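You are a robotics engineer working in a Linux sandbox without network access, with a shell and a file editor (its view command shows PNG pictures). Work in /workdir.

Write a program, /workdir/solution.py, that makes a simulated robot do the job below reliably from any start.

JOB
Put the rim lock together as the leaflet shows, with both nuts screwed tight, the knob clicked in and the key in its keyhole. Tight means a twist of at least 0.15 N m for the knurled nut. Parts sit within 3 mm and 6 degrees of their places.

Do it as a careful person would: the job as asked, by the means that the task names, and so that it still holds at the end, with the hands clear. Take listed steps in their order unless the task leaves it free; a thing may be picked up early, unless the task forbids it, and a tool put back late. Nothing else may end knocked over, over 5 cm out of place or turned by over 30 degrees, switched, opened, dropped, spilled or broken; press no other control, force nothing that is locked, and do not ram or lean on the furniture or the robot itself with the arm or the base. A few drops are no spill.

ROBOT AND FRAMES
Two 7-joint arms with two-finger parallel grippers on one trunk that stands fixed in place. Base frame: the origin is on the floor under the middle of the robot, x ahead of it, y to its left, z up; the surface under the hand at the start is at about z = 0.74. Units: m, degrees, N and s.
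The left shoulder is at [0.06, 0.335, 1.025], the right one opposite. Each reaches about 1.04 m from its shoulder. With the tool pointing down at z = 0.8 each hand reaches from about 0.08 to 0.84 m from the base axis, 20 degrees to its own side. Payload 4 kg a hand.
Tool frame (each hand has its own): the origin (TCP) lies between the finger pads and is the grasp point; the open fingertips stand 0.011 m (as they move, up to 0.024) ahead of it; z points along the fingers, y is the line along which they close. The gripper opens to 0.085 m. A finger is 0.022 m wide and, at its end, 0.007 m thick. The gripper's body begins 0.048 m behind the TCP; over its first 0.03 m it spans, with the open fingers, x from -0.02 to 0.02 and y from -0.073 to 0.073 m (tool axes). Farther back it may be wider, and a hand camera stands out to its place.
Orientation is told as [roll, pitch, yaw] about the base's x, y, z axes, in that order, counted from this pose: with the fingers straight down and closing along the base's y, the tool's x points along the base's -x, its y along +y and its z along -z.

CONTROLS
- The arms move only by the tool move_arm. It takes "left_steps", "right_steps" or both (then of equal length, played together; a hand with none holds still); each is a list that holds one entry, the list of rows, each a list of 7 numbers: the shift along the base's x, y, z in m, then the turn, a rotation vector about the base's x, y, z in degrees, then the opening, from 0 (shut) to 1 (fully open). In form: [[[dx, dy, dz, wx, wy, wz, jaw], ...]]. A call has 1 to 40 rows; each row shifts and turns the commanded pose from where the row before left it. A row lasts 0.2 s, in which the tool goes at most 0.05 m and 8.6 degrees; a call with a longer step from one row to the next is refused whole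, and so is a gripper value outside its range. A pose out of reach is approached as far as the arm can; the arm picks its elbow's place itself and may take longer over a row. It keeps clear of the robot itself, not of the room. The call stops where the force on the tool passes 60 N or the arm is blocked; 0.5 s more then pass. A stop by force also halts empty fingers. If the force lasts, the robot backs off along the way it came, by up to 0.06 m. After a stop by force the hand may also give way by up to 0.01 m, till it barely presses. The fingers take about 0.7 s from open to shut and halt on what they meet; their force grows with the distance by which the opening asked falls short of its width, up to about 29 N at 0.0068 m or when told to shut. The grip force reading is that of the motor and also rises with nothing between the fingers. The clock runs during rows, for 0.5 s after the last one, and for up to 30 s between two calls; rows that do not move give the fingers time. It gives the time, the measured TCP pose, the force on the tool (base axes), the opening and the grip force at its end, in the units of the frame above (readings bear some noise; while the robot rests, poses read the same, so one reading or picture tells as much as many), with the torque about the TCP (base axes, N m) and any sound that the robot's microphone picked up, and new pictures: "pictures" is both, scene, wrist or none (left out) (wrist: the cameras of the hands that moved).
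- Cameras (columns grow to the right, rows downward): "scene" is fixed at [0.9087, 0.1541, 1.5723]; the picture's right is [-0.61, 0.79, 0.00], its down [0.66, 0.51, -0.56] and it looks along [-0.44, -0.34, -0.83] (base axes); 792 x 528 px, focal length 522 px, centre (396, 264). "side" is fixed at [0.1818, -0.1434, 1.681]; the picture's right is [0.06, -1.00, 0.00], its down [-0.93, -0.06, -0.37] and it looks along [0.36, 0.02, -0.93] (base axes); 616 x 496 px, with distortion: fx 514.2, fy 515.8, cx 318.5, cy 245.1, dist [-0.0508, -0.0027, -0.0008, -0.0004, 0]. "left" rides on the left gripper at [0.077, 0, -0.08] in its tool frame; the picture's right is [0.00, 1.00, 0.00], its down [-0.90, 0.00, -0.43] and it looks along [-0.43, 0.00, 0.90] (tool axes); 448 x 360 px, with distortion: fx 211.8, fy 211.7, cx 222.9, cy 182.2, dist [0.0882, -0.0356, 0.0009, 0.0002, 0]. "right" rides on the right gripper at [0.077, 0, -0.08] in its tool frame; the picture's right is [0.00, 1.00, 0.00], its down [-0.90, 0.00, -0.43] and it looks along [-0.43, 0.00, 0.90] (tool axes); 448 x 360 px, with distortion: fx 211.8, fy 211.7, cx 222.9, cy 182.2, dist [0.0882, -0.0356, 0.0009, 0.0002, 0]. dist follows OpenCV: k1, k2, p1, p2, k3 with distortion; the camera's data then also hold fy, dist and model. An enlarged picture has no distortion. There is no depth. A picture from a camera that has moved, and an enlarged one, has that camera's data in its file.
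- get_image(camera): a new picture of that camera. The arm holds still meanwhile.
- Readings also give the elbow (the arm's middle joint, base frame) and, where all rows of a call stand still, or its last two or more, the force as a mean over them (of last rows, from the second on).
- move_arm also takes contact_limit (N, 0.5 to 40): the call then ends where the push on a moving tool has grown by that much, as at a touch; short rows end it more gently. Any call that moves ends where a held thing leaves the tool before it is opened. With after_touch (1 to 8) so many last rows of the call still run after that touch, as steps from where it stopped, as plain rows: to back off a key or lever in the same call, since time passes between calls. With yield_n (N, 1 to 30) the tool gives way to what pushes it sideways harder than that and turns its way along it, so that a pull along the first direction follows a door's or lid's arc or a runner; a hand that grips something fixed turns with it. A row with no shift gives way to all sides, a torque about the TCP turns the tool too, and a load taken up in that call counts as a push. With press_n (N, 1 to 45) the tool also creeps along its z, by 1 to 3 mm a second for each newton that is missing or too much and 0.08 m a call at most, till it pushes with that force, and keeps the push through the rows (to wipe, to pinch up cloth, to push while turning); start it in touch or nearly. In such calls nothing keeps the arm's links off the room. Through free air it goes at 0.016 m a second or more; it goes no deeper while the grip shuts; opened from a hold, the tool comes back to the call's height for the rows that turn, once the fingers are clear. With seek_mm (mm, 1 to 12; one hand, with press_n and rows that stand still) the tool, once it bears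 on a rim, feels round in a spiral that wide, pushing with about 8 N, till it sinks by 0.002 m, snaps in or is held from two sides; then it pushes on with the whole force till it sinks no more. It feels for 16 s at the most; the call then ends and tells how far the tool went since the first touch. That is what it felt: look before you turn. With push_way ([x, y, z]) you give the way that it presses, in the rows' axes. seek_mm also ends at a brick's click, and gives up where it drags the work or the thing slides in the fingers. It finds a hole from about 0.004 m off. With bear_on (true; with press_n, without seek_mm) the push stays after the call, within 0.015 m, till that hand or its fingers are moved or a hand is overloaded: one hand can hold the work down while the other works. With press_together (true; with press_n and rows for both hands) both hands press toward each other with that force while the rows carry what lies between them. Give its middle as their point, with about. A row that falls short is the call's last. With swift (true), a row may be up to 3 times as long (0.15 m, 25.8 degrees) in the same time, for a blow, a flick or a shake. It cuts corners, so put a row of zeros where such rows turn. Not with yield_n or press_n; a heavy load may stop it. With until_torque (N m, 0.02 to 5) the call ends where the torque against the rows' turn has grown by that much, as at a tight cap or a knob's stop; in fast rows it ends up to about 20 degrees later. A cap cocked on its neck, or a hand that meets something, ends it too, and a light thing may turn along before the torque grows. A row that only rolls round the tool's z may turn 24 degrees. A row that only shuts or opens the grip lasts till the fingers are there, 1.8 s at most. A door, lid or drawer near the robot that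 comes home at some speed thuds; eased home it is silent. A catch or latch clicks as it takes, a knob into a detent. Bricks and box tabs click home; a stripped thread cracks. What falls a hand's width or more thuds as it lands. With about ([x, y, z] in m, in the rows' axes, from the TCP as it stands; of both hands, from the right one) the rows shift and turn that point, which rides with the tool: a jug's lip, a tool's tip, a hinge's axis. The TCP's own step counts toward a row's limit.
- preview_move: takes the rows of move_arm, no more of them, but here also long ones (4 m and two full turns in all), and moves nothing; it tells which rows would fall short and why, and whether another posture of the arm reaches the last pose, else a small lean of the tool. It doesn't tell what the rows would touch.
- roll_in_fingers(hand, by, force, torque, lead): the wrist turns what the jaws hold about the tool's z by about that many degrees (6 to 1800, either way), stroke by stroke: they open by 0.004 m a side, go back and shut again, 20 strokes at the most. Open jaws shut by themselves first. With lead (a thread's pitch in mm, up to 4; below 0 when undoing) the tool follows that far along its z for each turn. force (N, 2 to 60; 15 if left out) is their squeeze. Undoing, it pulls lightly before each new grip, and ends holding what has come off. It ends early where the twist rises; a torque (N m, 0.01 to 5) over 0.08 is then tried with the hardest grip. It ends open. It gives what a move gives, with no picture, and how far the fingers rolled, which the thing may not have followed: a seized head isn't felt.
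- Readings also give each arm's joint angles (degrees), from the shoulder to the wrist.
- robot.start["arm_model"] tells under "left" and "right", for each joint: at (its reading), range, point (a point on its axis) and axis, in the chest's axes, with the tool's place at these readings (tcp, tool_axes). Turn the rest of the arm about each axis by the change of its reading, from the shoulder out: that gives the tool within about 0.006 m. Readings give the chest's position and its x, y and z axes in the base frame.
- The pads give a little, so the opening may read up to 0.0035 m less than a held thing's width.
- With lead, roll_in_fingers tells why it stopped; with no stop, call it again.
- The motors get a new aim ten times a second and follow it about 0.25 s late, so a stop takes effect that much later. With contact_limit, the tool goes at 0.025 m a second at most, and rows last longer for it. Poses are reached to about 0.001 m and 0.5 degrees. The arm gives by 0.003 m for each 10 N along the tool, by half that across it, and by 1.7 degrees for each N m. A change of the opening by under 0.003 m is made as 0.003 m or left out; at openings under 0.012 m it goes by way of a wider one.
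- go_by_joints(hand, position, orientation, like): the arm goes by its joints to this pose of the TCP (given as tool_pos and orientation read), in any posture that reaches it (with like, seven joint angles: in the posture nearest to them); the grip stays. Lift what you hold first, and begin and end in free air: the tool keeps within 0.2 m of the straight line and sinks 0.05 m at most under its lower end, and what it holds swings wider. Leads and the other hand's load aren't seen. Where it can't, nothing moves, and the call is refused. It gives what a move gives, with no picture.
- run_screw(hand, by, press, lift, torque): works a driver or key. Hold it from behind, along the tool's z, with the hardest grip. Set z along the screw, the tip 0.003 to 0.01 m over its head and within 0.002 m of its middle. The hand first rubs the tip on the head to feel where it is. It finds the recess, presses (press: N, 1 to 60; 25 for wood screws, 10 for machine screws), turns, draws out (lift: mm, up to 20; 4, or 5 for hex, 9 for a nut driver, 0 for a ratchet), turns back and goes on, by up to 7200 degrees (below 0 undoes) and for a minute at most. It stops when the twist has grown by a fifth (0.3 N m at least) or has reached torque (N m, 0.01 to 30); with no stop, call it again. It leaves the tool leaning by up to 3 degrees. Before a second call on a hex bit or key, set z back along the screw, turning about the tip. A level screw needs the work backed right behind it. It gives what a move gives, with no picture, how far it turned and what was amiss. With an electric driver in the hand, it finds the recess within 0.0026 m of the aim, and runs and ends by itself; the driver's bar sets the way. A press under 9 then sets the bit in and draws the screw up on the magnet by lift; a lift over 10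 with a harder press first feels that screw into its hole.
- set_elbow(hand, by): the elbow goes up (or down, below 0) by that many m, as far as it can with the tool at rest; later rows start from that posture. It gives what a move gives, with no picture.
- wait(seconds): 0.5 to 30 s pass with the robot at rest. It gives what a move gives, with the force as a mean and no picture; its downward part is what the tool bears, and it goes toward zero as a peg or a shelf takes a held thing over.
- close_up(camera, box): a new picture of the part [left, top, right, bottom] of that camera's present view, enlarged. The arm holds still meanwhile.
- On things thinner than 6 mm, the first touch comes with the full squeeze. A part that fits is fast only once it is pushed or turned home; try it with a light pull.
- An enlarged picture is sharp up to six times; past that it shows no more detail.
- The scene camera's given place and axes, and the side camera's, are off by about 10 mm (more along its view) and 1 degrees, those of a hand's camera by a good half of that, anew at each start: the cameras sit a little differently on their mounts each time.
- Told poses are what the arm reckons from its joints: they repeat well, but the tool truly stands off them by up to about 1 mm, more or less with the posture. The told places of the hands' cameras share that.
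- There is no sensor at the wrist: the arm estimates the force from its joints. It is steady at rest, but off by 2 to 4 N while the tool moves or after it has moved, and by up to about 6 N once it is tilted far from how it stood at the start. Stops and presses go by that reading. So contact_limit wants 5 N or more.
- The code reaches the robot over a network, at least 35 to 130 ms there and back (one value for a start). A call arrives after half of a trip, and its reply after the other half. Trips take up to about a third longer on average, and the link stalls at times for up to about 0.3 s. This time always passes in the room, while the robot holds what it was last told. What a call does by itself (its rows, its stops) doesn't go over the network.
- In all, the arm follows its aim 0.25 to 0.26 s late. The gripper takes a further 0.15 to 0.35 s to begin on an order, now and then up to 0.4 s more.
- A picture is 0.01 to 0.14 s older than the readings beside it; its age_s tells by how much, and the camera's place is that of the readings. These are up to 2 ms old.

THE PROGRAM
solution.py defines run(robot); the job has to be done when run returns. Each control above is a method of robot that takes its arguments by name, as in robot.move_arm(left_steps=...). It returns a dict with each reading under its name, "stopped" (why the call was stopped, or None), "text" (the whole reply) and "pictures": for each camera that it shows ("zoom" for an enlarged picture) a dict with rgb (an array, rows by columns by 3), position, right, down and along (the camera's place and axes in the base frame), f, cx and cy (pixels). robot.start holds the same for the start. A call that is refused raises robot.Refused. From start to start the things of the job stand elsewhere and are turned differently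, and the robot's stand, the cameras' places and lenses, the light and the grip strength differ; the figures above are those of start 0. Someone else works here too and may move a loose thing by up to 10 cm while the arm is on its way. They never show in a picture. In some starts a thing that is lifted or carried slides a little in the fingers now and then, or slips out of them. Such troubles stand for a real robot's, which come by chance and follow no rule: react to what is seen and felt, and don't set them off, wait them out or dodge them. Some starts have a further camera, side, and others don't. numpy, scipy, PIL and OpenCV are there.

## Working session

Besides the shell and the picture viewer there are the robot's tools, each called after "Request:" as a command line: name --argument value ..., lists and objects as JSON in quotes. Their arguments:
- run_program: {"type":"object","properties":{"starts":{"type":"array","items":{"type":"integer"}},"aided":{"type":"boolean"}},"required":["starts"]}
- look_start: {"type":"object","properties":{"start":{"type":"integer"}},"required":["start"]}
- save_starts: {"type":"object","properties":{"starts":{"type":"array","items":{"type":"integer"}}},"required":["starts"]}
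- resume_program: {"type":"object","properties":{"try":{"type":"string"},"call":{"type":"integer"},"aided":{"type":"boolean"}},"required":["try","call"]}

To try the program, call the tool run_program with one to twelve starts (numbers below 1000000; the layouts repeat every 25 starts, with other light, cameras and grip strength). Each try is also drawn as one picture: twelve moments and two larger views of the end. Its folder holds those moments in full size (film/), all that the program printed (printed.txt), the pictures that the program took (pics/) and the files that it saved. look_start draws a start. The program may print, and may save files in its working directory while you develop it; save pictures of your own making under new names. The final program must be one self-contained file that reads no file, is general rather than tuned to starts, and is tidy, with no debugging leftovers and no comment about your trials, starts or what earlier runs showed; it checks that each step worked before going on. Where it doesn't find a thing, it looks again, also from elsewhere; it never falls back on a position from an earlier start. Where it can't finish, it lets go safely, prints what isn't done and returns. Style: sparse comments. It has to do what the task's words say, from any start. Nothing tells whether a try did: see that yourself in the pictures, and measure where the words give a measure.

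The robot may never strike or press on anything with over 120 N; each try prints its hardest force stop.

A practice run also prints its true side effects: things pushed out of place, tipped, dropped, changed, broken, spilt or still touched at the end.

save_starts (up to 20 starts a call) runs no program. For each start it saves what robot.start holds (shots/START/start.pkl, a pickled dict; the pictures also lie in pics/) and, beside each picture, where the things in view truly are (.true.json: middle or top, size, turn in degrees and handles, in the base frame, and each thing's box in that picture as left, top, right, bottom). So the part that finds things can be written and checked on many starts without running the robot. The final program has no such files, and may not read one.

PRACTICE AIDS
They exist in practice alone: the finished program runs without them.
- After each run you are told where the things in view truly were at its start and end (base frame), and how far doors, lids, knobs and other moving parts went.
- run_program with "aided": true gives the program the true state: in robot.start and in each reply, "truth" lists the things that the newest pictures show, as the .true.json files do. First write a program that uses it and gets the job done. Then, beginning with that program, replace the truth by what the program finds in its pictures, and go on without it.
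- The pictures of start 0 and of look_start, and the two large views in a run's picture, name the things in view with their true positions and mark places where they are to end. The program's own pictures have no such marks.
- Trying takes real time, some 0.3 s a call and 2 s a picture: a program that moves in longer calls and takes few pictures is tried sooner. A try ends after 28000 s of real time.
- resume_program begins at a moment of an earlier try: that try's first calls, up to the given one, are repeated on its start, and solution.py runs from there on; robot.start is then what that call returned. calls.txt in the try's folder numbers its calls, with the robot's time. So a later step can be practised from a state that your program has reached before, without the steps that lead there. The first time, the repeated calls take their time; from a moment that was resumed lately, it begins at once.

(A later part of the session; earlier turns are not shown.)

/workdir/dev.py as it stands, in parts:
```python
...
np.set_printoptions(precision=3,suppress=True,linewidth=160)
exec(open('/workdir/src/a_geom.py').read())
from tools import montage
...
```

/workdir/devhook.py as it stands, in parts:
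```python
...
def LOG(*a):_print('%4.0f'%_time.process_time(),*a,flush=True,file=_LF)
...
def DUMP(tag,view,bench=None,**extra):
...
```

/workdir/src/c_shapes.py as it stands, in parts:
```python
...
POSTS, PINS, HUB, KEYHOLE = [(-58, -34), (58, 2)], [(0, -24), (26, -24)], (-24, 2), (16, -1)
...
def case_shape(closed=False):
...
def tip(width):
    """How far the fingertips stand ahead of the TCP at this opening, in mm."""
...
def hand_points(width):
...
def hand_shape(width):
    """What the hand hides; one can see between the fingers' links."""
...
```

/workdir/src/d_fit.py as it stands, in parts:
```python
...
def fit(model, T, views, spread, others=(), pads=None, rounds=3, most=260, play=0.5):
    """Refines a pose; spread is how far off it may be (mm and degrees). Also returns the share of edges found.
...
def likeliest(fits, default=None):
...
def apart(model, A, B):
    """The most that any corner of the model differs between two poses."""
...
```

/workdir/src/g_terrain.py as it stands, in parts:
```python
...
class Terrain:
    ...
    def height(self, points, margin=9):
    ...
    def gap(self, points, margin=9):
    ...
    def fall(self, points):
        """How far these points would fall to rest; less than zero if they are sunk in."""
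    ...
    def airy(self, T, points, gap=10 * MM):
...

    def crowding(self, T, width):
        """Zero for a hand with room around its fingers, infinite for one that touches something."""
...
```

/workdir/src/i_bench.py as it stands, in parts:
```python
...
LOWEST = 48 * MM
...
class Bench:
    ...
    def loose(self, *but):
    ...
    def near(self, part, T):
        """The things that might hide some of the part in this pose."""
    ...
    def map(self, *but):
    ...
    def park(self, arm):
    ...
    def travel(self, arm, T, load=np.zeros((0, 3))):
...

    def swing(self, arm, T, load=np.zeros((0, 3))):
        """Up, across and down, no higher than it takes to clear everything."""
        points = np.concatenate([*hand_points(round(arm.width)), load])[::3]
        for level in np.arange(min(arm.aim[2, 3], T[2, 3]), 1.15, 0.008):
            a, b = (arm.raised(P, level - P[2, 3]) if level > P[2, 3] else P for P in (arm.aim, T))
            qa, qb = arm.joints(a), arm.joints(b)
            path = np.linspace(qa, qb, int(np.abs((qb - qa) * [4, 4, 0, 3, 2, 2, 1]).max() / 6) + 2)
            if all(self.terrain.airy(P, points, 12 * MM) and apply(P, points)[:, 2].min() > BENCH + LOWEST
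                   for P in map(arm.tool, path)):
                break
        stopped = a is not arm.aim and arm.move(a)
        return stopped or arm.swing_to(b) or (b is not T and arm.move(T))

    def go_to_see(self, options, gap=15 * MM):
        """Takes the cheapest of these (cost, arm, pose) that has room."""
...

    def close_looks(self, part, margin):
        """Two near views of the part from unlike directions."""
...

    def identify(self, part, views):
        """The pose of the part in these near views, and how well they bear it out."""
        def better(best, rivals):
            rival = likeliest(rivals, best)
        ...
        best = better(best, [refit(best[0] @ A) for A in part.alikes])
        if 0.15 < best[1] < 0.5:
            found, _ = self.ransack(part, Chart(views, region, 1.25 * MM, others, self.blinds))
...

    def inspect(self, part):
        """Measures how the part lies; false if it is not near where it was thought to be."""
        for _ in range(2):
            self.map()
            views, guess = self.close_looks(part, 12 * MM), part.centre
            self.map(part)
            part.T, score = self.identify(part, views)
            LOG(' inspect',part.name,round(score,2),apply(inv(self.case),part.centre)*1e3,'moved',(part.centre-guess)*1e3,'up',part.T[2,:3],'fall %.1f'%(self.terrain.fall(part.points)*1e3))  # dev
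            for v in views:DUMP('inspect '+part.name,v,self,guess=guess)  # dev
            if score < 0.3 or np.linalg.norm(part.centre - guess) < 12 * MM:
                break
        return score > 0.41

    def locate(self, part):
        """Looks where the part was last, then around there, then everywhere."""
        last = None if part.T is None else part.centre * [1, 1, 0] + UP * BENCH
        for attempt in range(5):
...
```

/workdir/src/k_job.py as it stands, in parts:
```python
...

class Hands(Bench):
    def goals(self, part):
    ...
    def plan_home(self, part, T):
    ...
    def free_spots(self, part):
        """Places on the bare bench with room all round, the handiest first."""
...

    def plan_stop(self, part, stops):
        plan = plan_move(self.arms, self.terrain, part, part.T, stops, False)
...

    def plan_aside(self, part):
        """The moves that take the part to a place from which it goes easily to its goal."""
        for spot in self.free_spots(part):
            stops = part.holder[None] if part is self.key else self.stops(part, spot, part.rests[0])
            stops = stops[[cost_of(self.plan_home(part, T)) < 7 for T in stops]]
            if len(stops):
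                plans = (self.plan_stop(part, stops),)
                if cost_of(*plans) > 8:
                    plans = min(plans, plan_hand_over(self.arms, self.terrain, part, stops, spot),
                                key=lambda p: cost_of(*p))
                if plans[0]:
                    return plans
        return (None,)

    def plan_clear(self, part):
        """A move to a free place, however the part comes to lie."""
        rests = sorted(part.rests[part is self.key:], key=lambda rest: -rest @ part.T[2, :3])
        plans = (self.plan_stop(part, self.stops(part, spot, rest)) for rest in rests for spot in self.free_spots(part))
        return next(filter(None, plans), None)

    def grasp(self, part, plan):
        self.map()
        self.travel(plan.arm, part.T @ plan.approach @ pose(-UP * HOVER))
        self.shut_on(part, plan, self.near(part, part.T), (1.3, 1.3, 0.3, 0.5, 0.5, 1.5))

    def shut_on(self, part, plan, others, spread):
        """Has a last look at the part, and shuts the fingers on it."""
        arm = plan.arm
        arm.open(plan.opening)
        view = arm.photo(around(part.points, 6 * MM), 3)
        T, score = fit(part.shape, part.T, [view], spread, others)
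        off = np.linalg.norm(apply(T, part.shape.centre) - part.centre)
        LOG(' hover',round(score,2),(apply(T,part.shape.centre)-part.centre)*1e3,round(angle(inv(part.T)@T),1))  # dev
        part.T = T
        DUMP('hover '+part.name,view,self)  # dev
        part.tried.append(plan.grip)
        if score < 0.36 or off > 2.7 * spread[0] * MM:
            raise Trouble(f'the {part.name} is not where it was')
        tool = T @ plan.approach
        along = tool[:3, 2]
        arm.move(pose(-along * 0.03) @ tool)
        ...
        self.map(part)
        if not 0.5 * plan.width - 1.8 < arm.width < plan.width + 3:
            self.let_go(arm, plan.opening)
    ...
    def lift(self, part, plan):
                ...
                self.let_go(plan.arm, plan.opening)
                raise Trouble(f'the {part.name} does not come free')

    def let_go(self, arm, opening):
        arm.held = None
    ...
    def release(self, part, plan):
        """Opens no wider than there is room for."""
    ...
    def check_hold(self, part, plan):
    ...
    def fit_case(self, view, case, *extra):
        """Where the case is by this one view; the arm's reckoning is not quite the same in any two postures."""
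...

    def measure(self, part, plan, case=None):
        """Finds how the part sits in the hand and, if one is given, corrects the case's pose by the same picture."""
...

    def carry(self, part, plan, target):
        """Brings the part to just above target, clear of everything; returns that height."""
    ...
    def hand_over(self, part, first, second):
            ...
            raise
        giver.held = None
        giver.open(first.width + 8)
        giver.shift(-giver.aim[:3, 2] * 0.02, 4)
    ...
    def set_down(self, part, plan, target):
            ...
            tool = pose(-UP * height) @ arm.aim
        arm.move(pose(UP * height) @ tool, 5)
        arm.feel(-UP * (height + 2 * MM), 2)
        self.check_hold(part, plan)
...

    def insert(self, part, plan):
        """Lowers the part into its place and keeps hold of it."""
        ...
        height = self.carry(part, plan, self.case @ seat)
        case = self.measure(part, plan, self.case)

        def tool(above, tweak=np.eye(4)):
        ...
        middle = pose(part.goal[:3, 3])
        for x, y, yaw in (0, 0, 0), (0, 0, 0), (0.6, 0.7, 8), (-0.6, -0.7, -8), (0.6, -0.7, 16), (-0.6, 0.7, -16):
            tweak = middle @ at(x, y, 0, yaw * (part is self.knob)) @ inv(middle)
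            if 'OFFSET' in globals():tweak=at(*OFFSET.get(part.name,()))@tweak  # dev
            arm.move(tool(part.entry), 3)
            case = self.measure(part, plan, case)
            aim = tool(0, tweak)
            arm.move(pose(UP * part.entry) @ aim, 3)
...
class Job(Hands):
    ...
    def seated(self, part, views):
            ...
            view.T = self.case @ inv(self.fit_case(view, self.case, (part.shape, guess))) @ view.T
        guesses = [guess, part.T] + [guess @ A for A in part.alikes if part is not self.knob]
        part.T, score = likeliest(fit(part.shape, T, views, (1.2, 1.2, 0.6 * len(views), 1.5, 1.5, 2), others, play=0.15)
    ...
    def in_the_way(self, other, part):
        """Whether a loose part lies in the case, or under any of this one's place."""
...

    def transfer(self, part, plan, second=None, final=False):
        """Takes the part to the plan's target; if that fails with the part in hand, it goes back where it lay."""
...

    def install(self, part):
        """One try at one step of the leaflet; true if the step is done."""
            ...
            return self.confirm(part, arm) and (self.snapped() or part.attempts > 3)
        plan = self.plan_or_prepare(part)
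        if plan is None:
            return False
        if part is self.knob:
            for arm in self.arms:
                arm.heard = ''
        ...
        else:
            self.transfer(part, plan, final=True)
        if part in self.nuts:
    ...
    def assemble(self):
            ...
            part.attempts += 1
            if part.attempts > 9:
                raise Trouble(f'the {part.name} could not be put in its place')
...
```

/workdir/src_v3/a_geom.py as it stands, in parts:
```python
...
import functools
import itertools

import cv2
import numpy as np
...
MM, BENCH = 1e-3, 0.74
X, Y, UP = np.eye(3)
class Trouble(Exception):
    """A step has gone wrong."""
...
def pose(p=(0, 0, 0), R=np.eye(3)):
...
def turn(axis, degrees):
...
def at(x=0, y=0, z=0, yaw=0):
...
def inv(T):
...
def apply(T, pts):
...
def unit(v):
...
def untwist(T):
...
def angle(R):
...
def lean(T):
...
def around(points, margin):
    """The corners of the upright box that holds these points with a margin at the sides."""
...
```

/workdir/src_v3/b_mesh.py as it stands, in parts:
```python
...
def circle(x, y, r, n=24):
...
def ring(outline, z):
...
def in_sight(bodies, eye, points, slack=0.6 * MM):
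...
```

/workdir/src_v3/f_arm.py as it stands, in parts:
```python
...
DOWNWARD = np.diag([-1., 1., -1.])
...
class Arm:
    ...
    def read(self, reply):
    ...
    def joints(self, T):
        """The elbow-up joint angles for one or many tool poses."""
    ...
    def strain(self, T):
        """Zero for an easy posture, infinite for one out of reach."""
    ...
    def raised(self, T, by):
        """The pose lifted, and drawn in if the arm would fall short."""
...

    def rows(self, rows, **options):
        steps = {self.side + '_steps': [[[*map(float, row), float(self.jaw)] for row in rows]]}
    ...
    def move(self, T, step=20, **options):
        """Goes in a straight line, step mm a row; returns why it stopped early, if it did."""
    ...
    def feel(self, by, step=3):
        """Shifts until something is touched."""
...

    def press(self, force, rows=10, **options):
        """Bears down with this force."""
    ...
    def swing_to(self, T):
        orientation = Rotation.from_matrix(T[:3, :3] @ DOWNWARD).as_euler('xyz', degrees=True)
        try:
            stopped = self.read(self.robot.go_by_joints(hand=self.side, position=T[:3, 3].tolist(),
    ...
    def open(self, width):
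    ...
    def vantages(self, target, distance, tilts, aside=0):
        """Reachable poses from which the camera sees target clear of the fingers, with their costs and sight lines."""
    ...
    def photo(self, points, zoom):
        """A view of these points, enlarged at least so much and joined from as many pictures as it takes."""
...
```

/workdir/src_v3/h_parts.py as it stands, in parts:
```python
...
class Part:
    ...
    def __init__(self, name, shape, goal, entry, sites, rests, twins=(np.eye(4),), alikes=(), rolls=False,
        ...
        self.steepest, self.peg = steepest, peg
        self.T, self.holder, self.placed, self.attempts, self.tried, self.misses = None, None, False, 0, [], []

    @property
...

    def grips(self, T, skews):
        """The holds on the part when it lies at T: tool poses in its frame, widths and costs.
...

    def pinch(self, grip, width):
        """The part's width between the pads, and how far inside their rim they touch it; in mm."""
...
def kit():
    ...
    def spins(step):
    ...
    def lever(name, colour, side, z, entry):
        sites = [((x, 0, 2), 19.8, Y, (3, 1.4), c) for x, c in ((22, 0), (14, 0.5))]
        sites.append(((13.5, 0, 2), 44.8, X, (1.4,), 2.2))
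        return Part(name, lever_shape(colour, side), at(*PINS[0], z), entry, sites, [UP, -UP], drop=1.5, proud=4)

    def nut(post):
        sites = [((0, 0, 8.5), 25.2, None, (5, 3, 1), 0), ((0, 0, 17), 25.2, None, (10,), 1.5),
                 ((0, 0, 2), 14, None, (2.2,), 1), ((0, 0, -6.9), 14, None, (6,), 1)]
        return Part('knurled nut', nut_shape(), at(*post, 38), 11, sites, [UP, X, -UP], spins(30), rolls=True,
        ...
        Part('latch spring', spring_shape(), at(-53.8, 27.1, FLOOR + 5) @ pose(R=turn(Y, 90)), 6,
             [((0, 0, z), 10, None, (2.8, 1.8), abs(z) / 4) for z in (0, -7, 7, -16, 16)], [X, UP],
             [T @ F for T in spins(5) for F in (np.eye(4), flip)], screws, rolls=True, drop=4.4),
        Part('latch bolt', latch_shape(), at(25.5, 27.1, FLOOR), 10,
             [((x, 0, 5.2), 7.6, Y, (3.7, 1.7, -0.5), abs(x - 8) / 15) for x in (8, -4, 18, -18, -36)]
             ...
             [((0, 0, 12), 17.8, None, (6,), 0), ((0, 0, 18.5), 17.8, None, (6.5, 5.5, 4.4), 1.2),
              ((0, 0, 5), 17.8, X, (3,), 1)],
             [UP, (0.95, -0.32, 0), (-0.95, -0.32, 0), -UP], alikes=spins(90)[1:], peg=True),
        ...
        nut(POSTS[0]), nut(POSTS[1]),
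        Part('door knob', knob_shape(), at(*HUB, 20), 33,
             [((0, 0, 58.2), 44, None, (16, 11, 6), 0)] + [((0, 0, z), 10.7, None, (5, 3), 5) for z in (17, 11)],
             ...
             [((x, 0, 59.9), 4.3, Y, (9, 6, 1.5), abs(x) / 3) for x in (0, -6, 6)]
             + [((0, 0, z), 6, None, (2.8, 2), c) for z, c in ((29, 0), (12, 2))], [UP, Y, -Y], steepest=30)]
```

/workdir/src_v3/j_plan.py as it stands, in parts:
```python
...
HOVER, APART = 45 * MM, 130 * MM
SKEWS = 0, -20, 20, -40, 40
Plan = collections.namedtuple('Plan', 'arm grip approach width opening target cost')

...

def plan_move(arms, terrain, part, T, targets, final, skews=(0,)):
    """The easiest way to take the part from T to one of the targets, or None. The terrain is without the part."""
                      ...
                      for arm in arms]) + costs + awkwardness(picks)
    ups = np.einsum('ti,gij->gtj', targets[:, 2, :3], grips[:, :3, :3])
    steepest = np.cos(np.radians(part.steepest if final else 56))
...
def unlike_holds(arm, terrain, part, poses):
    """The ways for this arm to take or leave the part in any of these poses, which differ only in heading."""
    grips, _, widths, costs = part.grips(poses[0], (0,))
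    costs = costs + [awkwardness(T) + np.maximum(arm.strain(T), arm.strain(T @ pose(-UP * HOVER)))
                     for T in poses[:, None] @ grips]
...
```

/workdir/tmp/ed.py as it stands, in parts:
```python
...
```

View /workdir/tmp/a.png

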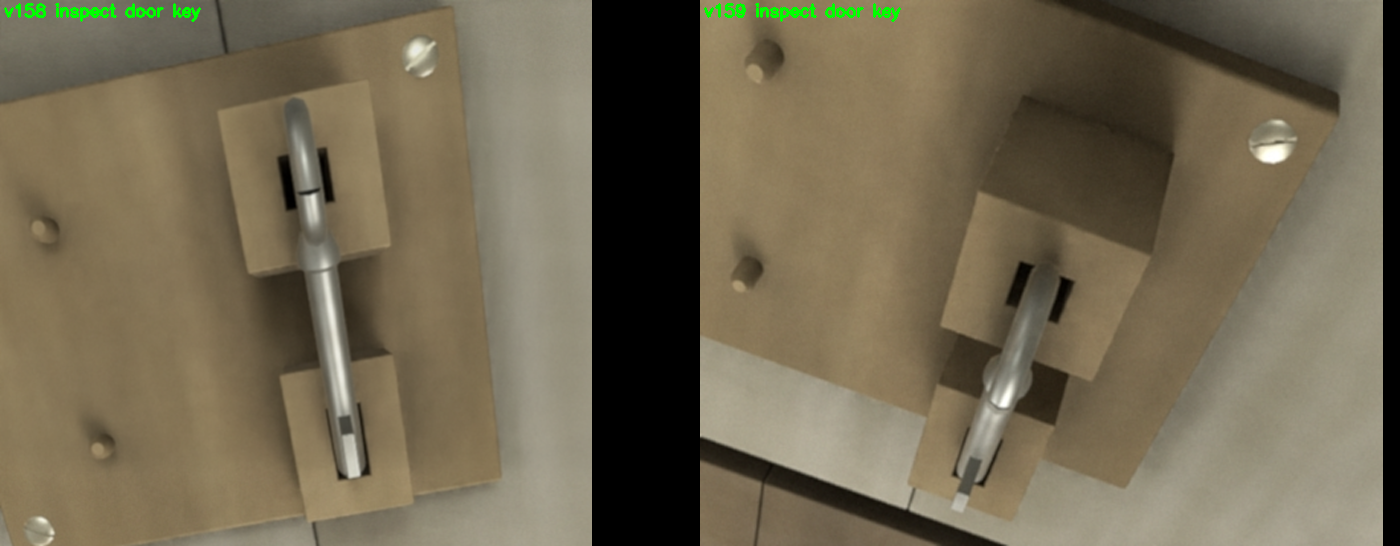

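```bash
cd /workdir; python3 - <<'E'
exec(open('/workdir/tmp/ed.py').read())
# ---- looking
between('i_bench.py','    def close_looks','    def identify','''    def outlooks(self, arm, model, T, others, distance, tilts, views):
        """Options for go_to_see: cheap where little of the model is hidden, and unlike these views."""
        centre, samples = apply(T, model.centre), apply(T, model.points[:40]) + UP * MM
        poses, costs, lines = arm.vantages(centre, distance, tilts)
        for line in np.unique(lines.round(6), axis=0):
            hidden = 1 - in_sight(others, centre - distance * line, samples).mean()
            alike = sum(max(0.8 - np.linalg.norm(line - unit(centre - view.eye)), 0) for view in views)
            costs[np.abs(lines - line).max(1) < 1e-5] += 4 * hidden + 5 * alike
        return [(cost + 0.4 * arm.parked, arm, P) for cost, P in zip(costs, poses)]

    def close_looks(self, part, margin, earlier=()):
        """Two near views of the part from unlike directions."""
        views, arms = [], self.arms
        for _ in range(2):
            arm = self.go_to_see([option for arm in arms for option in self.outlooks(
                arm, part.shape, part.T, self.near(part, part.T), 0.16 + part.shape.radius, (0, 15, 28, 40),
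                [*earlier, *views])])
            views.append(arm.photo(around(part.points, margin), 3))
            arms = [arm]
        return views

''')
between('i_bench.py','    def identify','        def better','''    def identify(self, part, views, thorough):
        """The pose of the part in these near views, and how well they bear it out."""
''')
sub('i_bench.py','        if 0.15 < best[1] < 0.5:','        if thorough and best[1] < 0.55:')
between('i_bench.py','    def inspect(self, part','    def locate','''    def inspect(self, part):
        """Measures how the part lies, with more views if in doubt; false if it is not about where it was."""
        views = []
        for again in False, True:
            self.map()
            guess = part.centre
            views += self.close_looks(part, 12 * MM * (1 + again), views)
            self.map(part)
            part.T, score = self.identify(part, views, again)
            LOG(' inspect',part.name,round(score,2),apply(inv(self.case),part.centre)*1e3,'moved',(part.centre-guess)*1e3,'up',part.T[2,:3],'fall %.1f'%(self.terrain.fall(part.points)*1e3))  # dev
            for v in views[-2:]:DUMP('inspect '+part.name,v,self,guess=guess)  # dev
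            if score < 0.17 or score > 0.48 and np.linalg.norm(part.centre - guess) < 12 * MM:
                break
        return score > 0.4

''')
between('i_bench.py','    def swing(self, arm','    def go_to_see','''    def swing(self, arm, T, load=np.zeros((0, 3))):
        """Up, across and down, no higher than it takes to clear everything; a load goes nearly straight."""
        points = np.concatenate([*hand_points(round(arm.width)), load])[::3]
        for level in np.arange(min(arm.aim[2, 3], T[2, 3]), 1.15, 0.008):
            a, b = (arm.raised(P, level - P[2, 3]) if level > P[2, 3] else P for P in (arm.aim, T))
            legs = arm.legs(a, b) if len(load) else [b]
            if all(self.terrain.airy(P, points, 12 * MM) and apply(P, points)[:, 2].min() > BENCH + LOWEST
                   for ends in zip([a, *legs], legs) for P in arm.between(*ends)):
                break
        stopped = a is not arm.aim and arm.move(a)
        return stopped or next(filter(None, map(arm.swing_to, legs)), None) or (b is not T and arm.move(T))

''')
sub('f_arm.py','''    def rows(self''','''    def between(self, a, b):
        """The poses along the joints' way from a to b."""
        qa, qb = self.joints(a), self.joints(b)
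        return map(self.tool, np.linspace(qa, qb, int(np.abs((qb - qa) * [4, 4, 0, 3, 2, 2, 1]).max() / 6) + 2))

    def legs(self, a, b, splits=2):
        """Stops that keep the joints' way from a to b near the straight line."""
        middle = self.tool((self.joints(a) + self.joints(b)) / 2)
        stop = pose((a + b)[:3, 3] / 2, middle[:3, :3])
        if not splits or np.linalg.norm(stop - middle) < 0.03 or np.isinf(self.strain(stop)):
            return [b]
        return self.legs(a, stop, splits - 1) + self.legs(stop, b, splits - 1)

    def rows(self''')
sub('f_arm.py','''        orientation = Rotation.from_matrix(T[:3, :3] @ DOWNWARD).as_euler('xyz', degrees=True)
''','''        with warnings.catch_warnings():
            warnings.filterwarnings('ignore', 'Gimbal lock')
            orientation = Rotation.from_matrix(T[:3, :3] @ DOWNWARD).as_euler('xyz', degrees=True)
''')
sub('a_geom.py','import itertools\n','import itertools\nimport warnings\n')
# ---- parts
between('h_parts.py','    def grips(self','    def pinch','''    def grips(self, T, loosely=False):
        """The holds on the part when it lies at T: tool poses in its frame, widths and costs.

        With each comes the pose from which the fingers shut. Loose holds are off centre, or start askew and turn
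        the part as they shut.
        """
        up = T[2, :3]
        upright = abs(up[2]) > 0.75
        floor = UP * np.sign(up[2]) if upright else up
        level = unit(np.cross(UP, up) + 1e-6 * Y)
        rolls = [a + b for a in (0, 180) for b in (0, 5, -5, 11, -11, 19, -19, 28, -28)]
        pitches = np.radians(np.arange(0, 360, 9))[:, None]
        liberties = [(0, 0), (9, 0), (-9, 0), (0, 20), (0, -20), (0, 40), (0, -40)] if loosely else [(0, 0)]
        found = []
        for point, width, closing, depths, cost in self.sites:
            pivot = pose(np.array(point) * MM)
            variants = [(shift, pivot @ pose(R=turn(up, skew)) @ inv(pivot), abs(shift) / 9 + abs(skew) / 10)
                        for shift, skew in liberties if not (skew and upright and closing is None)]
            lines = [closing, -closing] if closing is not None else [
                turn(UP, a) @ level for a in (range(0, 360, 15) if upright else rolls)]
            for y in lines:
                first = X if y[2] else UP
                zs = first * np.cos(pitches) + np.cross(y, first) * np.sin(pitches)
                for z in zs[(np.maximum(zs @ up, zs @ floor) < -0.55) & (abs(y @ up) < 0.5)]:
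                    x = np.cross(y, z)
                    slope, sideways = abs(x @ floor) + 1e-6, unit(np.cross(y, floor))
                    for k, depth in enumerate(depths):
                        # A slanted finger holds the part near its lower corner.
                        aside = max(0, 11 - 0.4 * depth / slope) if slope > 0.08 else 0
                        past = (depth - (11 - aside) * slope) / -(z @ floor)
                        origin = point + (past - tip(width)) * z + aside * np.sign(x @ floor) * x
                        for shift, S, extra in variants:
                            grip = pose((origin + shift * sideways) * MM, np.array([x, y, z]).T)
                            found.append((grip, S @ grip, width, cost + 0.4 * k + extra))
        grips, approaches = (np.reshape([f[k] for f in found], (-1, 4, 4)) for k in (0, 1))
        widths, costs = (np.array([f[k] for f in found], float) for k in (2, 3))
        for tried in self.tried:
            costs += 1.2 * np.exp(-np.linalg.norm(grips[:, :3, :3] - tried[:3, :3], axis=(1, 2)) ** 2 / 0.5)
        return grips, approaches, widths, costs

''')
sub('h_parts.py','''        self.T, self.holder, self.placed, self.attempts, self.tried, self.misses = None, None, False, 0, [], []
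''','''        self.T, self.holder, self.placed = None, None, False
        self.attempts, self.balks, self.tried, self.misses = 0, 0, [], []
''')
sub('h_parts.py','''        sites.append(((13.5, 0, 2), 44.8, X, (1.4,), 2.2))
''','''        sites += [((13.5, 0, 2), 44.8, X, (1.4,), 2.2)] + [((x, 0, 2), 4, UP, (6, 0, -5), 1) for x in (7, 30, -3)]
''')
sub('h_parts.py','''((0, 0, -6.9), 14, None, (6,), 1)]''','''((0, 0, -6.9), 14, None, (6,), 1.5), ((0, 0, 6.4), 12.9, UP, (8,), 2)]''')
sub('h_parts.py','''for z in (0, -7, 7, -16, 16)], [X, UP],
''','''for z in (0, -7, 7, -16, 16)]
             + [((0, 0, 0), 32.3, UP, (3.5, 1), 4)], [X, UP],
''')
sub('h_parts.py','''((0, 0, 5), 17.8, X, (3,), 1)],''','''((0, 0, 5), 17.8, X, (3,), 1), ((0, 0, 10.15), 20.3, UP, (6, 2), 1.5)],''')
sub('h_parts.py','''for z, c in ((29, 0), (12, 2))], [UP, Y, -Y], steepest=30)]''','''for z, c in ((29, 0), (12, 2))]
             + [((0, 0, 59.9), 25.3, X, (1.8,), 3)], [UP, Y, -Y], alikes=spins(90)[1:], steepest=30)]''')
sub('h_parts.py',"at(*HUB, 20), 33,","at(*HUB, 20.6), 32.4,")
# ---- terrain
sub('g_terrain.py','''    def crowding(''','''    def fouls(self, poses, widths):
        """For many hand poses at once: whether something is where the fingertips shut."""
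        x, side, out = np.array(list(itertools.product(range(-10, 11, 5), (-1, 1), (1, 3, 5, 7)))).T
        tips = np.dstack(np.broadcast_arrays(x, side * (widths[:, None] / 2 + out), tip(widths)[:, None])) * MM
        tips = np.einsum('gij,gpj->gpi', poses[:, :3, :3], tips) + poses[:, None, :3, 3]
        return (tips[..., 2] < self.height(tips, 0)).any(1)

    def crowding(''')
# ---- planning
sub('j_plan.py',"SKEWS = 0, -20, 20, -40, 40\n","")
between('j_plan.py','def plan_move','    ups = np.einsum','''def plan_move(arms, terrain, part, T, targets, final, loosely=False):
    """The easiest way to take the part from T to one of the targets, or None. The terrain is without the part."""
    grips, approaches, widths, costs = part.grips(T, loosely)
    if not len(grips):
        return None
    picks = T @ approaches
    costs = np.where(terrain.fouls(T @ grips, widths) | terrain.fouls(picks, widths + 3), np.inf, costs)
    costs = np.array([np.maximum(arm.strain(picks), arm.strain(picks @ pose(-UP * HOVER))) + 0.3 * arm.parked
                      for arm in arms]) + costs + awkwardness(picks)
''')
between('j_plan.py','''    grips, _, widths, costs = part.grips(poses[0], (0,))''','''    costs = costs + [awk''','''    grips, _, widths, costs = part.grips(poses[0])
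    if not len(grips):
        return []
    costs = np.where(terrain.fouls(poses[0] @ grips, widths), np.inf, costs)
''')
open('/workdir/src/j_plan.py','a').write('''def plan_drag(arms, terrain, part):
    """An arm, a pose in which its shut fingers bear on the part, and a stroke towards more room; or None."""
    points = part.points
    sunk = min(terrain.gap(points, 0), 0) - 1.5 * MM
    strokes = [s for length in (0.02, 0.01) for s in ring(circle(0, 0, length, 16), 0)
               if all(terrain.gap(points + s * share, 0) > sunk for share in (0.25, 0.5, 0.75, 1))]
    if not strokes:
        return None
    stroke = min(strokes, key=lambda s: sum(np.mean(terrain.height(points + s, margin) > points[:, 2] + 2 * MM)
                                            for margin in (5, 9, 18, 45)) - np.linalg.norm(s))
    tops = points[points[:, 2] > points[:, 2].max() - 1.5 * MM]
    top = tops[np.linalg.norm(tops - part.centre, axis=1).argmin()]
    spots = [(0, x, y) for x in (0, -7, 7) for y in (0, -4, 4)] + [(t, -9 * np.sign(t), 0) for t in (-30, -15, 15, 30)]
    poses = np.array([pose(top, turn(UP, yaw) @ DOWNWARD @ turn(Y, tilt)) @ at(-x, -y, -tip(0))
                      for yaw in range(0, 360, 15) for tilt, x, y in spots])
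    costs = awkwardness(poses) + np.tile([np.hypot(x, y) / 5 for _, x, y in spots], 24)
    costs += [min(max(terrain.crowding(pose(stroke * share + UP * MM) @ T, 0) for share in (0, 0.5, 1)), 99) for T in poses]
    costs = costs + [np.maximum(arm.strain(poses), arm.strain(pose(UP * HOVER + stroke) @ poses)) for arm in arms]
    a, k = np.unravel_index(costs.argmin(), costs.shape)
    return (arms[a], poses[k], stroke) if costs[a, k] < 99 else None


''')
# ---- hands
between('k_job.py','    def plan_stop','    def plan_aside','')
between('k_job.py','    def plan_aside','    def grasp','''    def plan_aside(self, part):
        """The moves that take the part to a place from which it goes easily to its goal; the key goes straight there."""
        for spot in self.free_spots(part):
            if part is self.key:
                plans = plan_hand_over(self.arms, self.terrain, part, self.goals(part), spot)
            else:
                stops = self.stops(part, spot, part.rests[0])
                stops = stops[[cost_of(self.plan_home(part, T)) < 7 for T in stops]]
                plans = (plan_move(self.arms, self.terrain, part, part.T, stops, False),)
                if len(stops) and cost_of(*plans) > 8:
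                    plans = min(plans, plan_hand_over(self.arms, self.terrain, part, stops, spot),
                                key=lambda p: cost_of(*p))
            if plans[0]:
                return plans
        return (None,)

    def plan_clear(self, part):
        """A move to a free place by any hold, however the part comes to lie."""
        lows = [rest for rest in part.rests if np.ptp(part.shape.corners @ rest) < 0.07]
        rests = sorted(lows, key=lambda rest: -rest @ part.T[2, :3])[:2]
        plans = (plan_move(self.arms, self.terrain, part, part.T, self.stops(part, spot + UP * 7 * MM, rest), False, True)
                 for spot in self.free_spots(part)[:2] for rest in rests)
        return next(filter(None, plans), None)

    def drag(self, part):
        """Draws the part a little way from what hems it in."""
        self.map(part)
        plan = plan_drag(self.arms, self.terrain, part)
        if plan is None:
            raise Trouble(f'there is no way to grip the {part.name}')
        arm, T, stroke = plan
        LOG('DRAG',part.name,arm.side,round(180-lean(T)),stroke@self.case[:3,:3]*1e3,apply(inv(self.case),part.centre)*1e3)  # dev
        self.map()
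        self.travel(arm, pose(UP * HOVER) @ T)
        arm.open(0)
        arm.shift(UP * (0.012 - HOVER))
        if arm.feel(-UP * 0.016, 2):
            arm.press(5, by=stroke)
            part.T = pose(stroke * 0.7) @ part.T
        arm.shift(UP * HOVER, 8)
        part.balks, part.tried = 0, []

''')
between('f_arm.py','    def press(','        LOG(','''    def press(self, force, by=np.zeros(3), **options):
        """Bears down with this force, while shifting so far."""
        stopped = self.rows([np.r_[by / 10, 0, 0, 0]] * 10, press_n=force, push_way=[0, 0, -1], **options)
''')
sub('k_job.py','''        if not 0.5 * plan.width - 1.8 < arm.width < plan.width + 3:''','''        if not 0.5 * plan.width - 1.8 < arm.width < max(plan.width + 3, plan.opening - 7):''')
sub('k_job.py','''        tool = T @ plan.approach
        along''','''        part.balks += 1
        tool = T @ plan.approach
        along''')
sub('k_job.py','''                raise Trouble(f'the {part.name} does not come free')
''','''                raise Trouble(f'the {part.name} does not come free')
        part.balks = 0
''')
sub('k_job.py','''        giver.held = None
''','''        giver.held, part.balks = None, 0
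''')
between('k_job.py','    def measure(','    def carry','''    def side_view(self, part, arm, case, view):
        """The other hand's view of the held part, brought into line with the case's pose; None if there is no room."""
        other, T = self.arms[arm is self.arms[0]], arm.T @ arm.held
        hand = [(hand_shape(round(arm.width)), arm.T)]
        options = self.outlooks(other, part.shape, T, hand + self.near(part, T), 0.25, (50, 64), [view])
        for _, _, P in sorted(options, key=lambda o: o[0]):
            if (P[1, 2] * other.sign > 0.2 and self.terrain.airy(P, np.concatenate(hand_points(40)), 20 * MM)
                    and daylight(arm.T, arm.width, P, other.width) > 35):
                self.swing(other, P)
                side = other.photo(around([*apply(T, part.shape.corners), *apply(case, self.case_shape.corners)], 0), 3.5)
                self.park(other)
                side.hiding += hand
                side.T = case @ inv(self.fit_case(side, case, (part.shape, T))) @ side.T
                return side
        return None

    def measure(self, part, plan, case=None, doubt=False):
        """Finds how the part sits in the hand and, if one is given, corrects the case's pose by the same picture."""
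        arm, model = plan.arm, part.shape
        wanted = around(apply(arm.T @ arm.held, model.points[:800]), 8 * MM)
        if case is not None:
            wanted = np.r_[wanted, np.clip(around(apply(plan.target, model.centre), 0.045),
                                           *around(apply(case, self.case_shape.corners), 0)[[0, -1]])]
        view = arm.photo(wanted, 2.6)
        self.check_hold(part, plan)
        down = unit(-arm.T[2, :3] * [1, 0, 1])
        pads = pose(UP * (tip(arm.width) - 4) * MM, np.c_[np.cross(Y, down), Y, down])
        fits = [fit(model, arm.held, [view], spread, pads=pads, rounds=4, most=400) for spread in SLIDES]
        firm = fits[0][1]
        found, score = likeliest((T, score - 0.04 * k) for k, (T, score) in enumerate(fits))
        doubt |= score < 0.42 or any(apart(model, T, arm.held) > 2.5 * MM and s > firm - 0.02 for T, s in fits)
        for T,s in fits:LOG('   slid',round(s,2),(apply(T,model.centre)-apply(arm.held,model.centre))*1e3,untwist(T@inv(arm.held))[3:]*57.3,round(apart(model,T,arm.held)*1e3,1))  # dev
        if case is not None:
            case = self.fit_case(view, case, (model, arm.T @ found))
            DUMP('held '+part.name,view,local=case,held=(self.parts.index(part),found),prior=arm.held)  # dev
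            side = doubt and self.side_view(part, arm, case, view)
            if side:
                T, score = likeliest(fit(model, arm.T @ T, [view, side], (2, 2, 2, 5, 5, 5), self.near(part, arm.T @ T),
                                         rounds=4, most=400, play=0.3) for T, _ in fits)
                found = inv(arm.T) @ T
                DUMP('side '+part.name,side,local=case,held=(self.parts.index(part),inv(side.tool)@T),holder=(arm.T,arm.width),sideT=side.T)  # dev
        else:DUMP('held '+part.name,view,held=(self.parts.index(part),found),prior=arm.held)  # dev
        LOG(' held',round(score,2),'doubt'*doubt,(apply(found,model.centre)-apply(arm.held,model.centre))*1e3,untwist(found@inv(arm.held))[3:]*57.3)  # dev
        if score > 0.33:
            arm.held = found
        elif case is not None:
            raise Trouble(f'the {part.name} is not seen in the hand')
        return case

''')
sub('k_job.py','''class Hands(Bench):''','''# How far a held part may be off: if held firmly, if it has slid a little, and if it has slid far.
SLIDES = (0.6, 0.3, 0.4, 0.6, 1.5, 0.8), (0.7, 0.5, 2.5, 3, 6, 4), (1.5, 1, 6, 8, 16, 8)


class Hands(Bench):''')
between('k_job.py','''        arm.move(pose(UP * height) @ tool, 5)
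        arm.feel(-UP''','    def insert','''        for x, y in (0, 0), (0.9, 0), (-0.9, 0), (0, 0.9), (0, -0.9):
            arm.move(pose(UP * height) @ tool @ at(x, y), 5)
            arm.feel(-UP * (height + 9 * MM), 2)
            self.check_hold(part, plan)
            if arm.T[2, 3] < tool[2, 3] + 8 * MM:
                break
        self.release(part, plan)

''')
sub('k_job.py','''        for x, y, yaw in (0, 0, 0), (0, 0, 0), (0.6, 0.7, 8), (-0.6, -0.7, -8), (0.6, -0.7, 16), (-0.6, 0.7, -16):
''','''        tweaks = (0, 0, 0), (0, 0, 0), (0.6, 0.7, 8), (-0.6, -0.7, -8), (0.6, -0.7, 16), (-0.6, 0.7, -16)
        for attempt, (x, y, yaw) in enumerate(tweaks):
''')
sub('k_job.py','''            case = self.measure(part, plan, case)
            aim''','''            case = self.measure(part, plan, case, attempt == 1)
            aim''')
sub('k_job.py','''        case = self.measure(part, plan, self.case)
''','''        case = self.measure(part, plan, self.case, part is self.key)
''')
between('k_job.py','    def transfer(','    def install','''    def transfer(self, part, plans, final=False):
        """Takes the part to the last plan's target; if that fails with the part in hand, it is put down safely."""
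        for q in plans:LOG('PLAN' if final else 'PASS' if plans[1:] else 'ASIDE',part.name,q.arm.side,round(q.cost,1),'open',q.width,round(q.opening,1),'tilts',round(180-lean(part.T@q.approach)),round(180-lean(q.target@q.grip)),'skew',round(angle(inv(q.grip)@q.approach)),'tip',apply(q.grip,UP*tip(q.width)*MM)*1e3,'to',apply(inv(self.case)@q.target,part.shape.centre)*1e3,q.target[2,:3])  # dev
        plan = plans[0]
        self.grasp(part, plan)
        refuge = part.T
        try:
            self.lift(part, plan)
            if len(plans) > 1:
                self.hand_over(part, *plans)
                plan = plans[1]
                refuge = part.holder if part is self.key else plan.target
            if final:
                self.insert(part, plan)
            else:
                self.set_down(part, plan, plan.target)
        except Trouble:
            if plan.arm.held is not None:
                self.set_down(part, plan, refuge)
            raise

    def clear_away(self, part):
        self.map(part)
        plan = part.balks < 2 and self.plan_clear(part)
        if plan:
            self.transfer(part, [plan])
        else:
            self.drag(part)

    def plan_or_prepare(self, part):
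        """The plans that take the part to its goal; or None, after a move that should make that possible."""
        for other in self.loose(part):
            if self.in_the_way(other, part):
                self.locate(other)
                return self.clear_away(other)
        self.map(part)
        if part.balks < 2:
            plan = self.plan_home(part, part.T)
            aside = self.plan_aside(part) if cost_of(plan) > 7 else (None,)
            if cost_of(*aside) + 2 < cost_of(plan):
                return aside if part is self.key else self.transfer(part, aside)
            if plan:
                return (plan,)
        if not self.plan_clear(part):
            for other in sorted(self.loose(part), key=lambda p: np.linalg.norm(p.centre - part.centre))[:2]:
                self.map(part, other)
                if self.plan_clear(part):
                    self.locate(other)
                    return self.clear_away(other)
        return self.clear_away(part)

''')
between('k_job.py','''        plan = self.plan_or_prepare(part)''','''        if part is self.knob:
            for arm''','''        plans = self.plan_or_prepare(part)
        if plans is None:
            return False
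        plan = plans[-1]
''')
sub('k_job.py','self.transfer(part, plan, final=True)','self.transfer(part, plans, final=True)')
sub('k_job.py','part.attempts > 9','part.attempts > 14')
sub('k_job.py','''for A in part.alikes if part is not self.knob]''','''for A in part.alikes if part is not self.knob]''')
E
grep -n "def plan_hand_over" -B3 src/j_plan.py | head; tail -32 src/j_plan.py | head -12; ./build
```

```text
115-    return None
116-
117-
118:def plan_hand_over(arms, terrain, part, targets, spot):
            gap = min(gap, *(daylight(a.grip @ pose(-UP * back), a.width + 8, b.grip, b.width)
                             for a, b in ((first, second), (second, first)) for back in (0, 0.015, 0.04)))
        if gap > 2.5:
            eye = (second.grip @ pose(-UP * HOVER) @ second.arm.camera)[:3, 3]
            hidden = 1 - in_sight([(hand_shape(round(first.width)), first.grip)], eye, samples).mean()
            first = first._replace(cost=first.cost + 2 + 6 / gap + 8 * hidden ** 2)
            if cost_of(first, second) < cost_of(*best):
                place = meeting(terrain, part, first, second, spot)
                best = best if place is None else (first._replace(target=place), second)
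    return best
def plan_drag(arms, terrain, part):
    """An arm, a pose in which its shut fingers bear on the part, and a stroke towards more room; or None."""
2054 solution.py
```

```bash
cd /workdir; ls; wc -l src/*.py; cat build; cat tmp/opt.py; cat devhook.py
```

```text
__pycache__
base0.py
build
data
dev.py
devhook.py
kin0.py
kin1.py
pics
py
runs
shots
show.py
solution.py
src
src_v1
src_v2
src_v3
start0
tmp
tools.py
truths.py
    85 src/a_geom.py
   141 src/b_mesh.py
   160 src/c_shapes.py
   213 src/d_fit.py
   118 src/e_find.py
   189 src/f_arm.py
    56 src/g_terrain.py
   134 src/h_parts.py
   305 src/i_bench.py
   159 src/j_plan.py
   494 src/k_job.py
  2054 total
#!/bin/bash
# ./build [extra dev files]: joins src into solution.py
cd /workdir; cat src/[a-y]_*.py "$@" > solution.py; python3 -m py_compile solution.py && wc -l solution.py
DROPS={'all':0.6,'seed':0,'tilt':25,6:0.3}
import pickle as _pk, time as _time
np.set_printoptions(precision=2,suppress=True,linewidth=220)
_N=[0]
_LF=open('log.txt','w');_TR=[None];_print=print
def LOG(*a):_print('%4.0f'%_time.process_time(),*a,flush=True,file=_LF)
def print(*a):
    LOG('!!',*a)
    if not str(a[0]).startswith('Trying'):_print(*a)
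def TRUTH(name,c):
    L=[t for t in (_TR[0] or []) if t['name']==name]
    if L:return min(L,key=lambda t:np.linalg.norm(np.array(t['centre'])-c))
def DUMP(tag,view,bench=None,**extra):
    _N[0]+=1
    if bench is not None:extra.update(case=bench.case,poses=[p.T for p in bench.parts])
    _pk.dump(dict(tag=tag,png=cv2.imencode('.png',view.rgb)[1],f=view.f,c=view.c,tool=view.tool,camera=inv(view.tool)@view.T,width=view.width,truth=_TR[0],**extra),open('v%03d.pkl'%_N[0],'wb'))
    if tag!='survey':
        kind,name=tag.split(' ',1);e=''
        if 'held' in extra:
            T=view.tool@extra['held'][1];P=_K[extra['held'][0]];c=apply(T,P.shape.centre);t=TRUTH(name,c)
            if t:e='ERR tool %s tilt %.0f/%d yaw %.0f/%d'%((c-t['centre'])@view.tool[:3,:3]*1e3,lean(T),t['tilt'],heading(T),t['yaw'])
        elif bench is not None:
            P=next((p for p in bench.parts if p.name==name and not p.placed and p.T is not None),None);t=P and TRUTH(name,P.centre)
            if t:e='ERR %s tilt %.0f/%d yaw %.0f/%d'%((P.centre-t['centre'])*1e3,lean(P.T),t['tilt'],heading(P.T),t['yaw'])
        LOG('      [v%03d %s]'%(_N[0],tag),e)
_K=kit()
import os as _os
class _Count:
    def __init__(s,r,n=0):s._r=r;s.n=n;s.start=r.start;s.Refused=r.Refused
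    def __getattr__(s,k):
        f=getattr(s._r,k)
        def g(**kw):
            s.n+=1;r=f(**kw)
            t=r.get('text','')
            if r.get('pictures'):_TR[0]=r.get('truth')
            for l in t.split('\n'):
                if 'sound' in l.lower() or 'heard' in l.lower():LOG('   SOUND',s.n,l[:200])
            return r
        return g
def SAVE(job,tag):
    r=job.arms[0].robot
    LOG('== SAVE',tag,'call',r.n,'clock',job.arms[0].reply.get('clock'),job.arms[1].reply.get('clock'))
    st={k:v for k,v in r.start.items() if k!='pictures'};st['pictures']={k:dict(v,rgb=np.zeros(v['rgb'].shape,'u1')) for k,v in r.start['pictures'].items() if k in('left','right')}
    _pk.dump(dict(start=st,case=job.case,fix=[T for _,T in job.fixtures],blinds=[T for _,T in job.blinds],parts=[(p.T,p.placed) for p in job.parts],arms=[(a.camera,a.T,a.aim,a.jaw,a.width) for a in job.arms]),open('s%04d.pkl'%r.n,'wb'))
def RESTORE(robot,f):
    d=_pk.load(open(f,'rb'));robot.start=d['start'];job=Job(robot);job.case=d['case']
    job.fixtures=list(zip([job.case_shape,lever_board_shape(),key_board_shape()],d['fix']))
    job.blinds=[(leaflet_room(),T) for T in d['blinds'][:-1]]+[(surroundings(),job.case)]
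    for p,(T,pl) in zip(job.parts,d['parts']):p.T,p.placed=T,pl
    job.key.holder=d['fix'][2]@at(25.7, 26, 7.6) @ pose(R=turn(Y, 4))
    for a,x in zip(job.arms,d['arms']):a.camera,a.T,a.aim,a.jaw,a.width=x
    job.map();return job

DROPS=globals().get('DROPS',{})
_carry=Job.carry;_done=set()
def _sab(self,part,plan,target):
    i=self.parts.index(part);arm=plan.arm
    r=np.random.default_rng([i,int(abs(arm.robot.start['left_tool_pos'][0])*1e4),DROPS.get('seed',0)])
    if i not in _done and r.random()<DROPS.get(i,DROPS.get('all',0)):
        _done.add(i);B=pose(UP*.05)@target@inv(arm.held);f=r.uniform(.05,1)
        T=arm.tool(arm.joints(arm.aim)*(1-f)+f*arm.joints(B))
        T2=T@pose(R=turn([r.normal()*.3,1,0],r.uniform(-1,1)*DROPS.get('tilt',20)))
        T=T2 if np.isfinite(arm.strain(T2)) else T
        load=apply(arm.held,part.shape.points[:600]);pts=np.concatenate([*hand_points(40),load])
        while not(self.terrain.airy(T,pts,12*MM) and apply(T,pts)[:,2].min()>BENCH+LOWEST):T=arm.raised(T,.004)
        self.travel(arm,T,load);LOG('SABOTAGE',part.name,round(f,2),apply(inv(self.case)@arm.T@arm.held,part.shape.centre)*1e3)
        arm.open(arm.width+10);arm.shift(UP*.02);arm.open(0);self.check_hold(part,plan)
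    _done.add(i)
    return _carry(self,part,plan,target)
Job.carry=_sab
```

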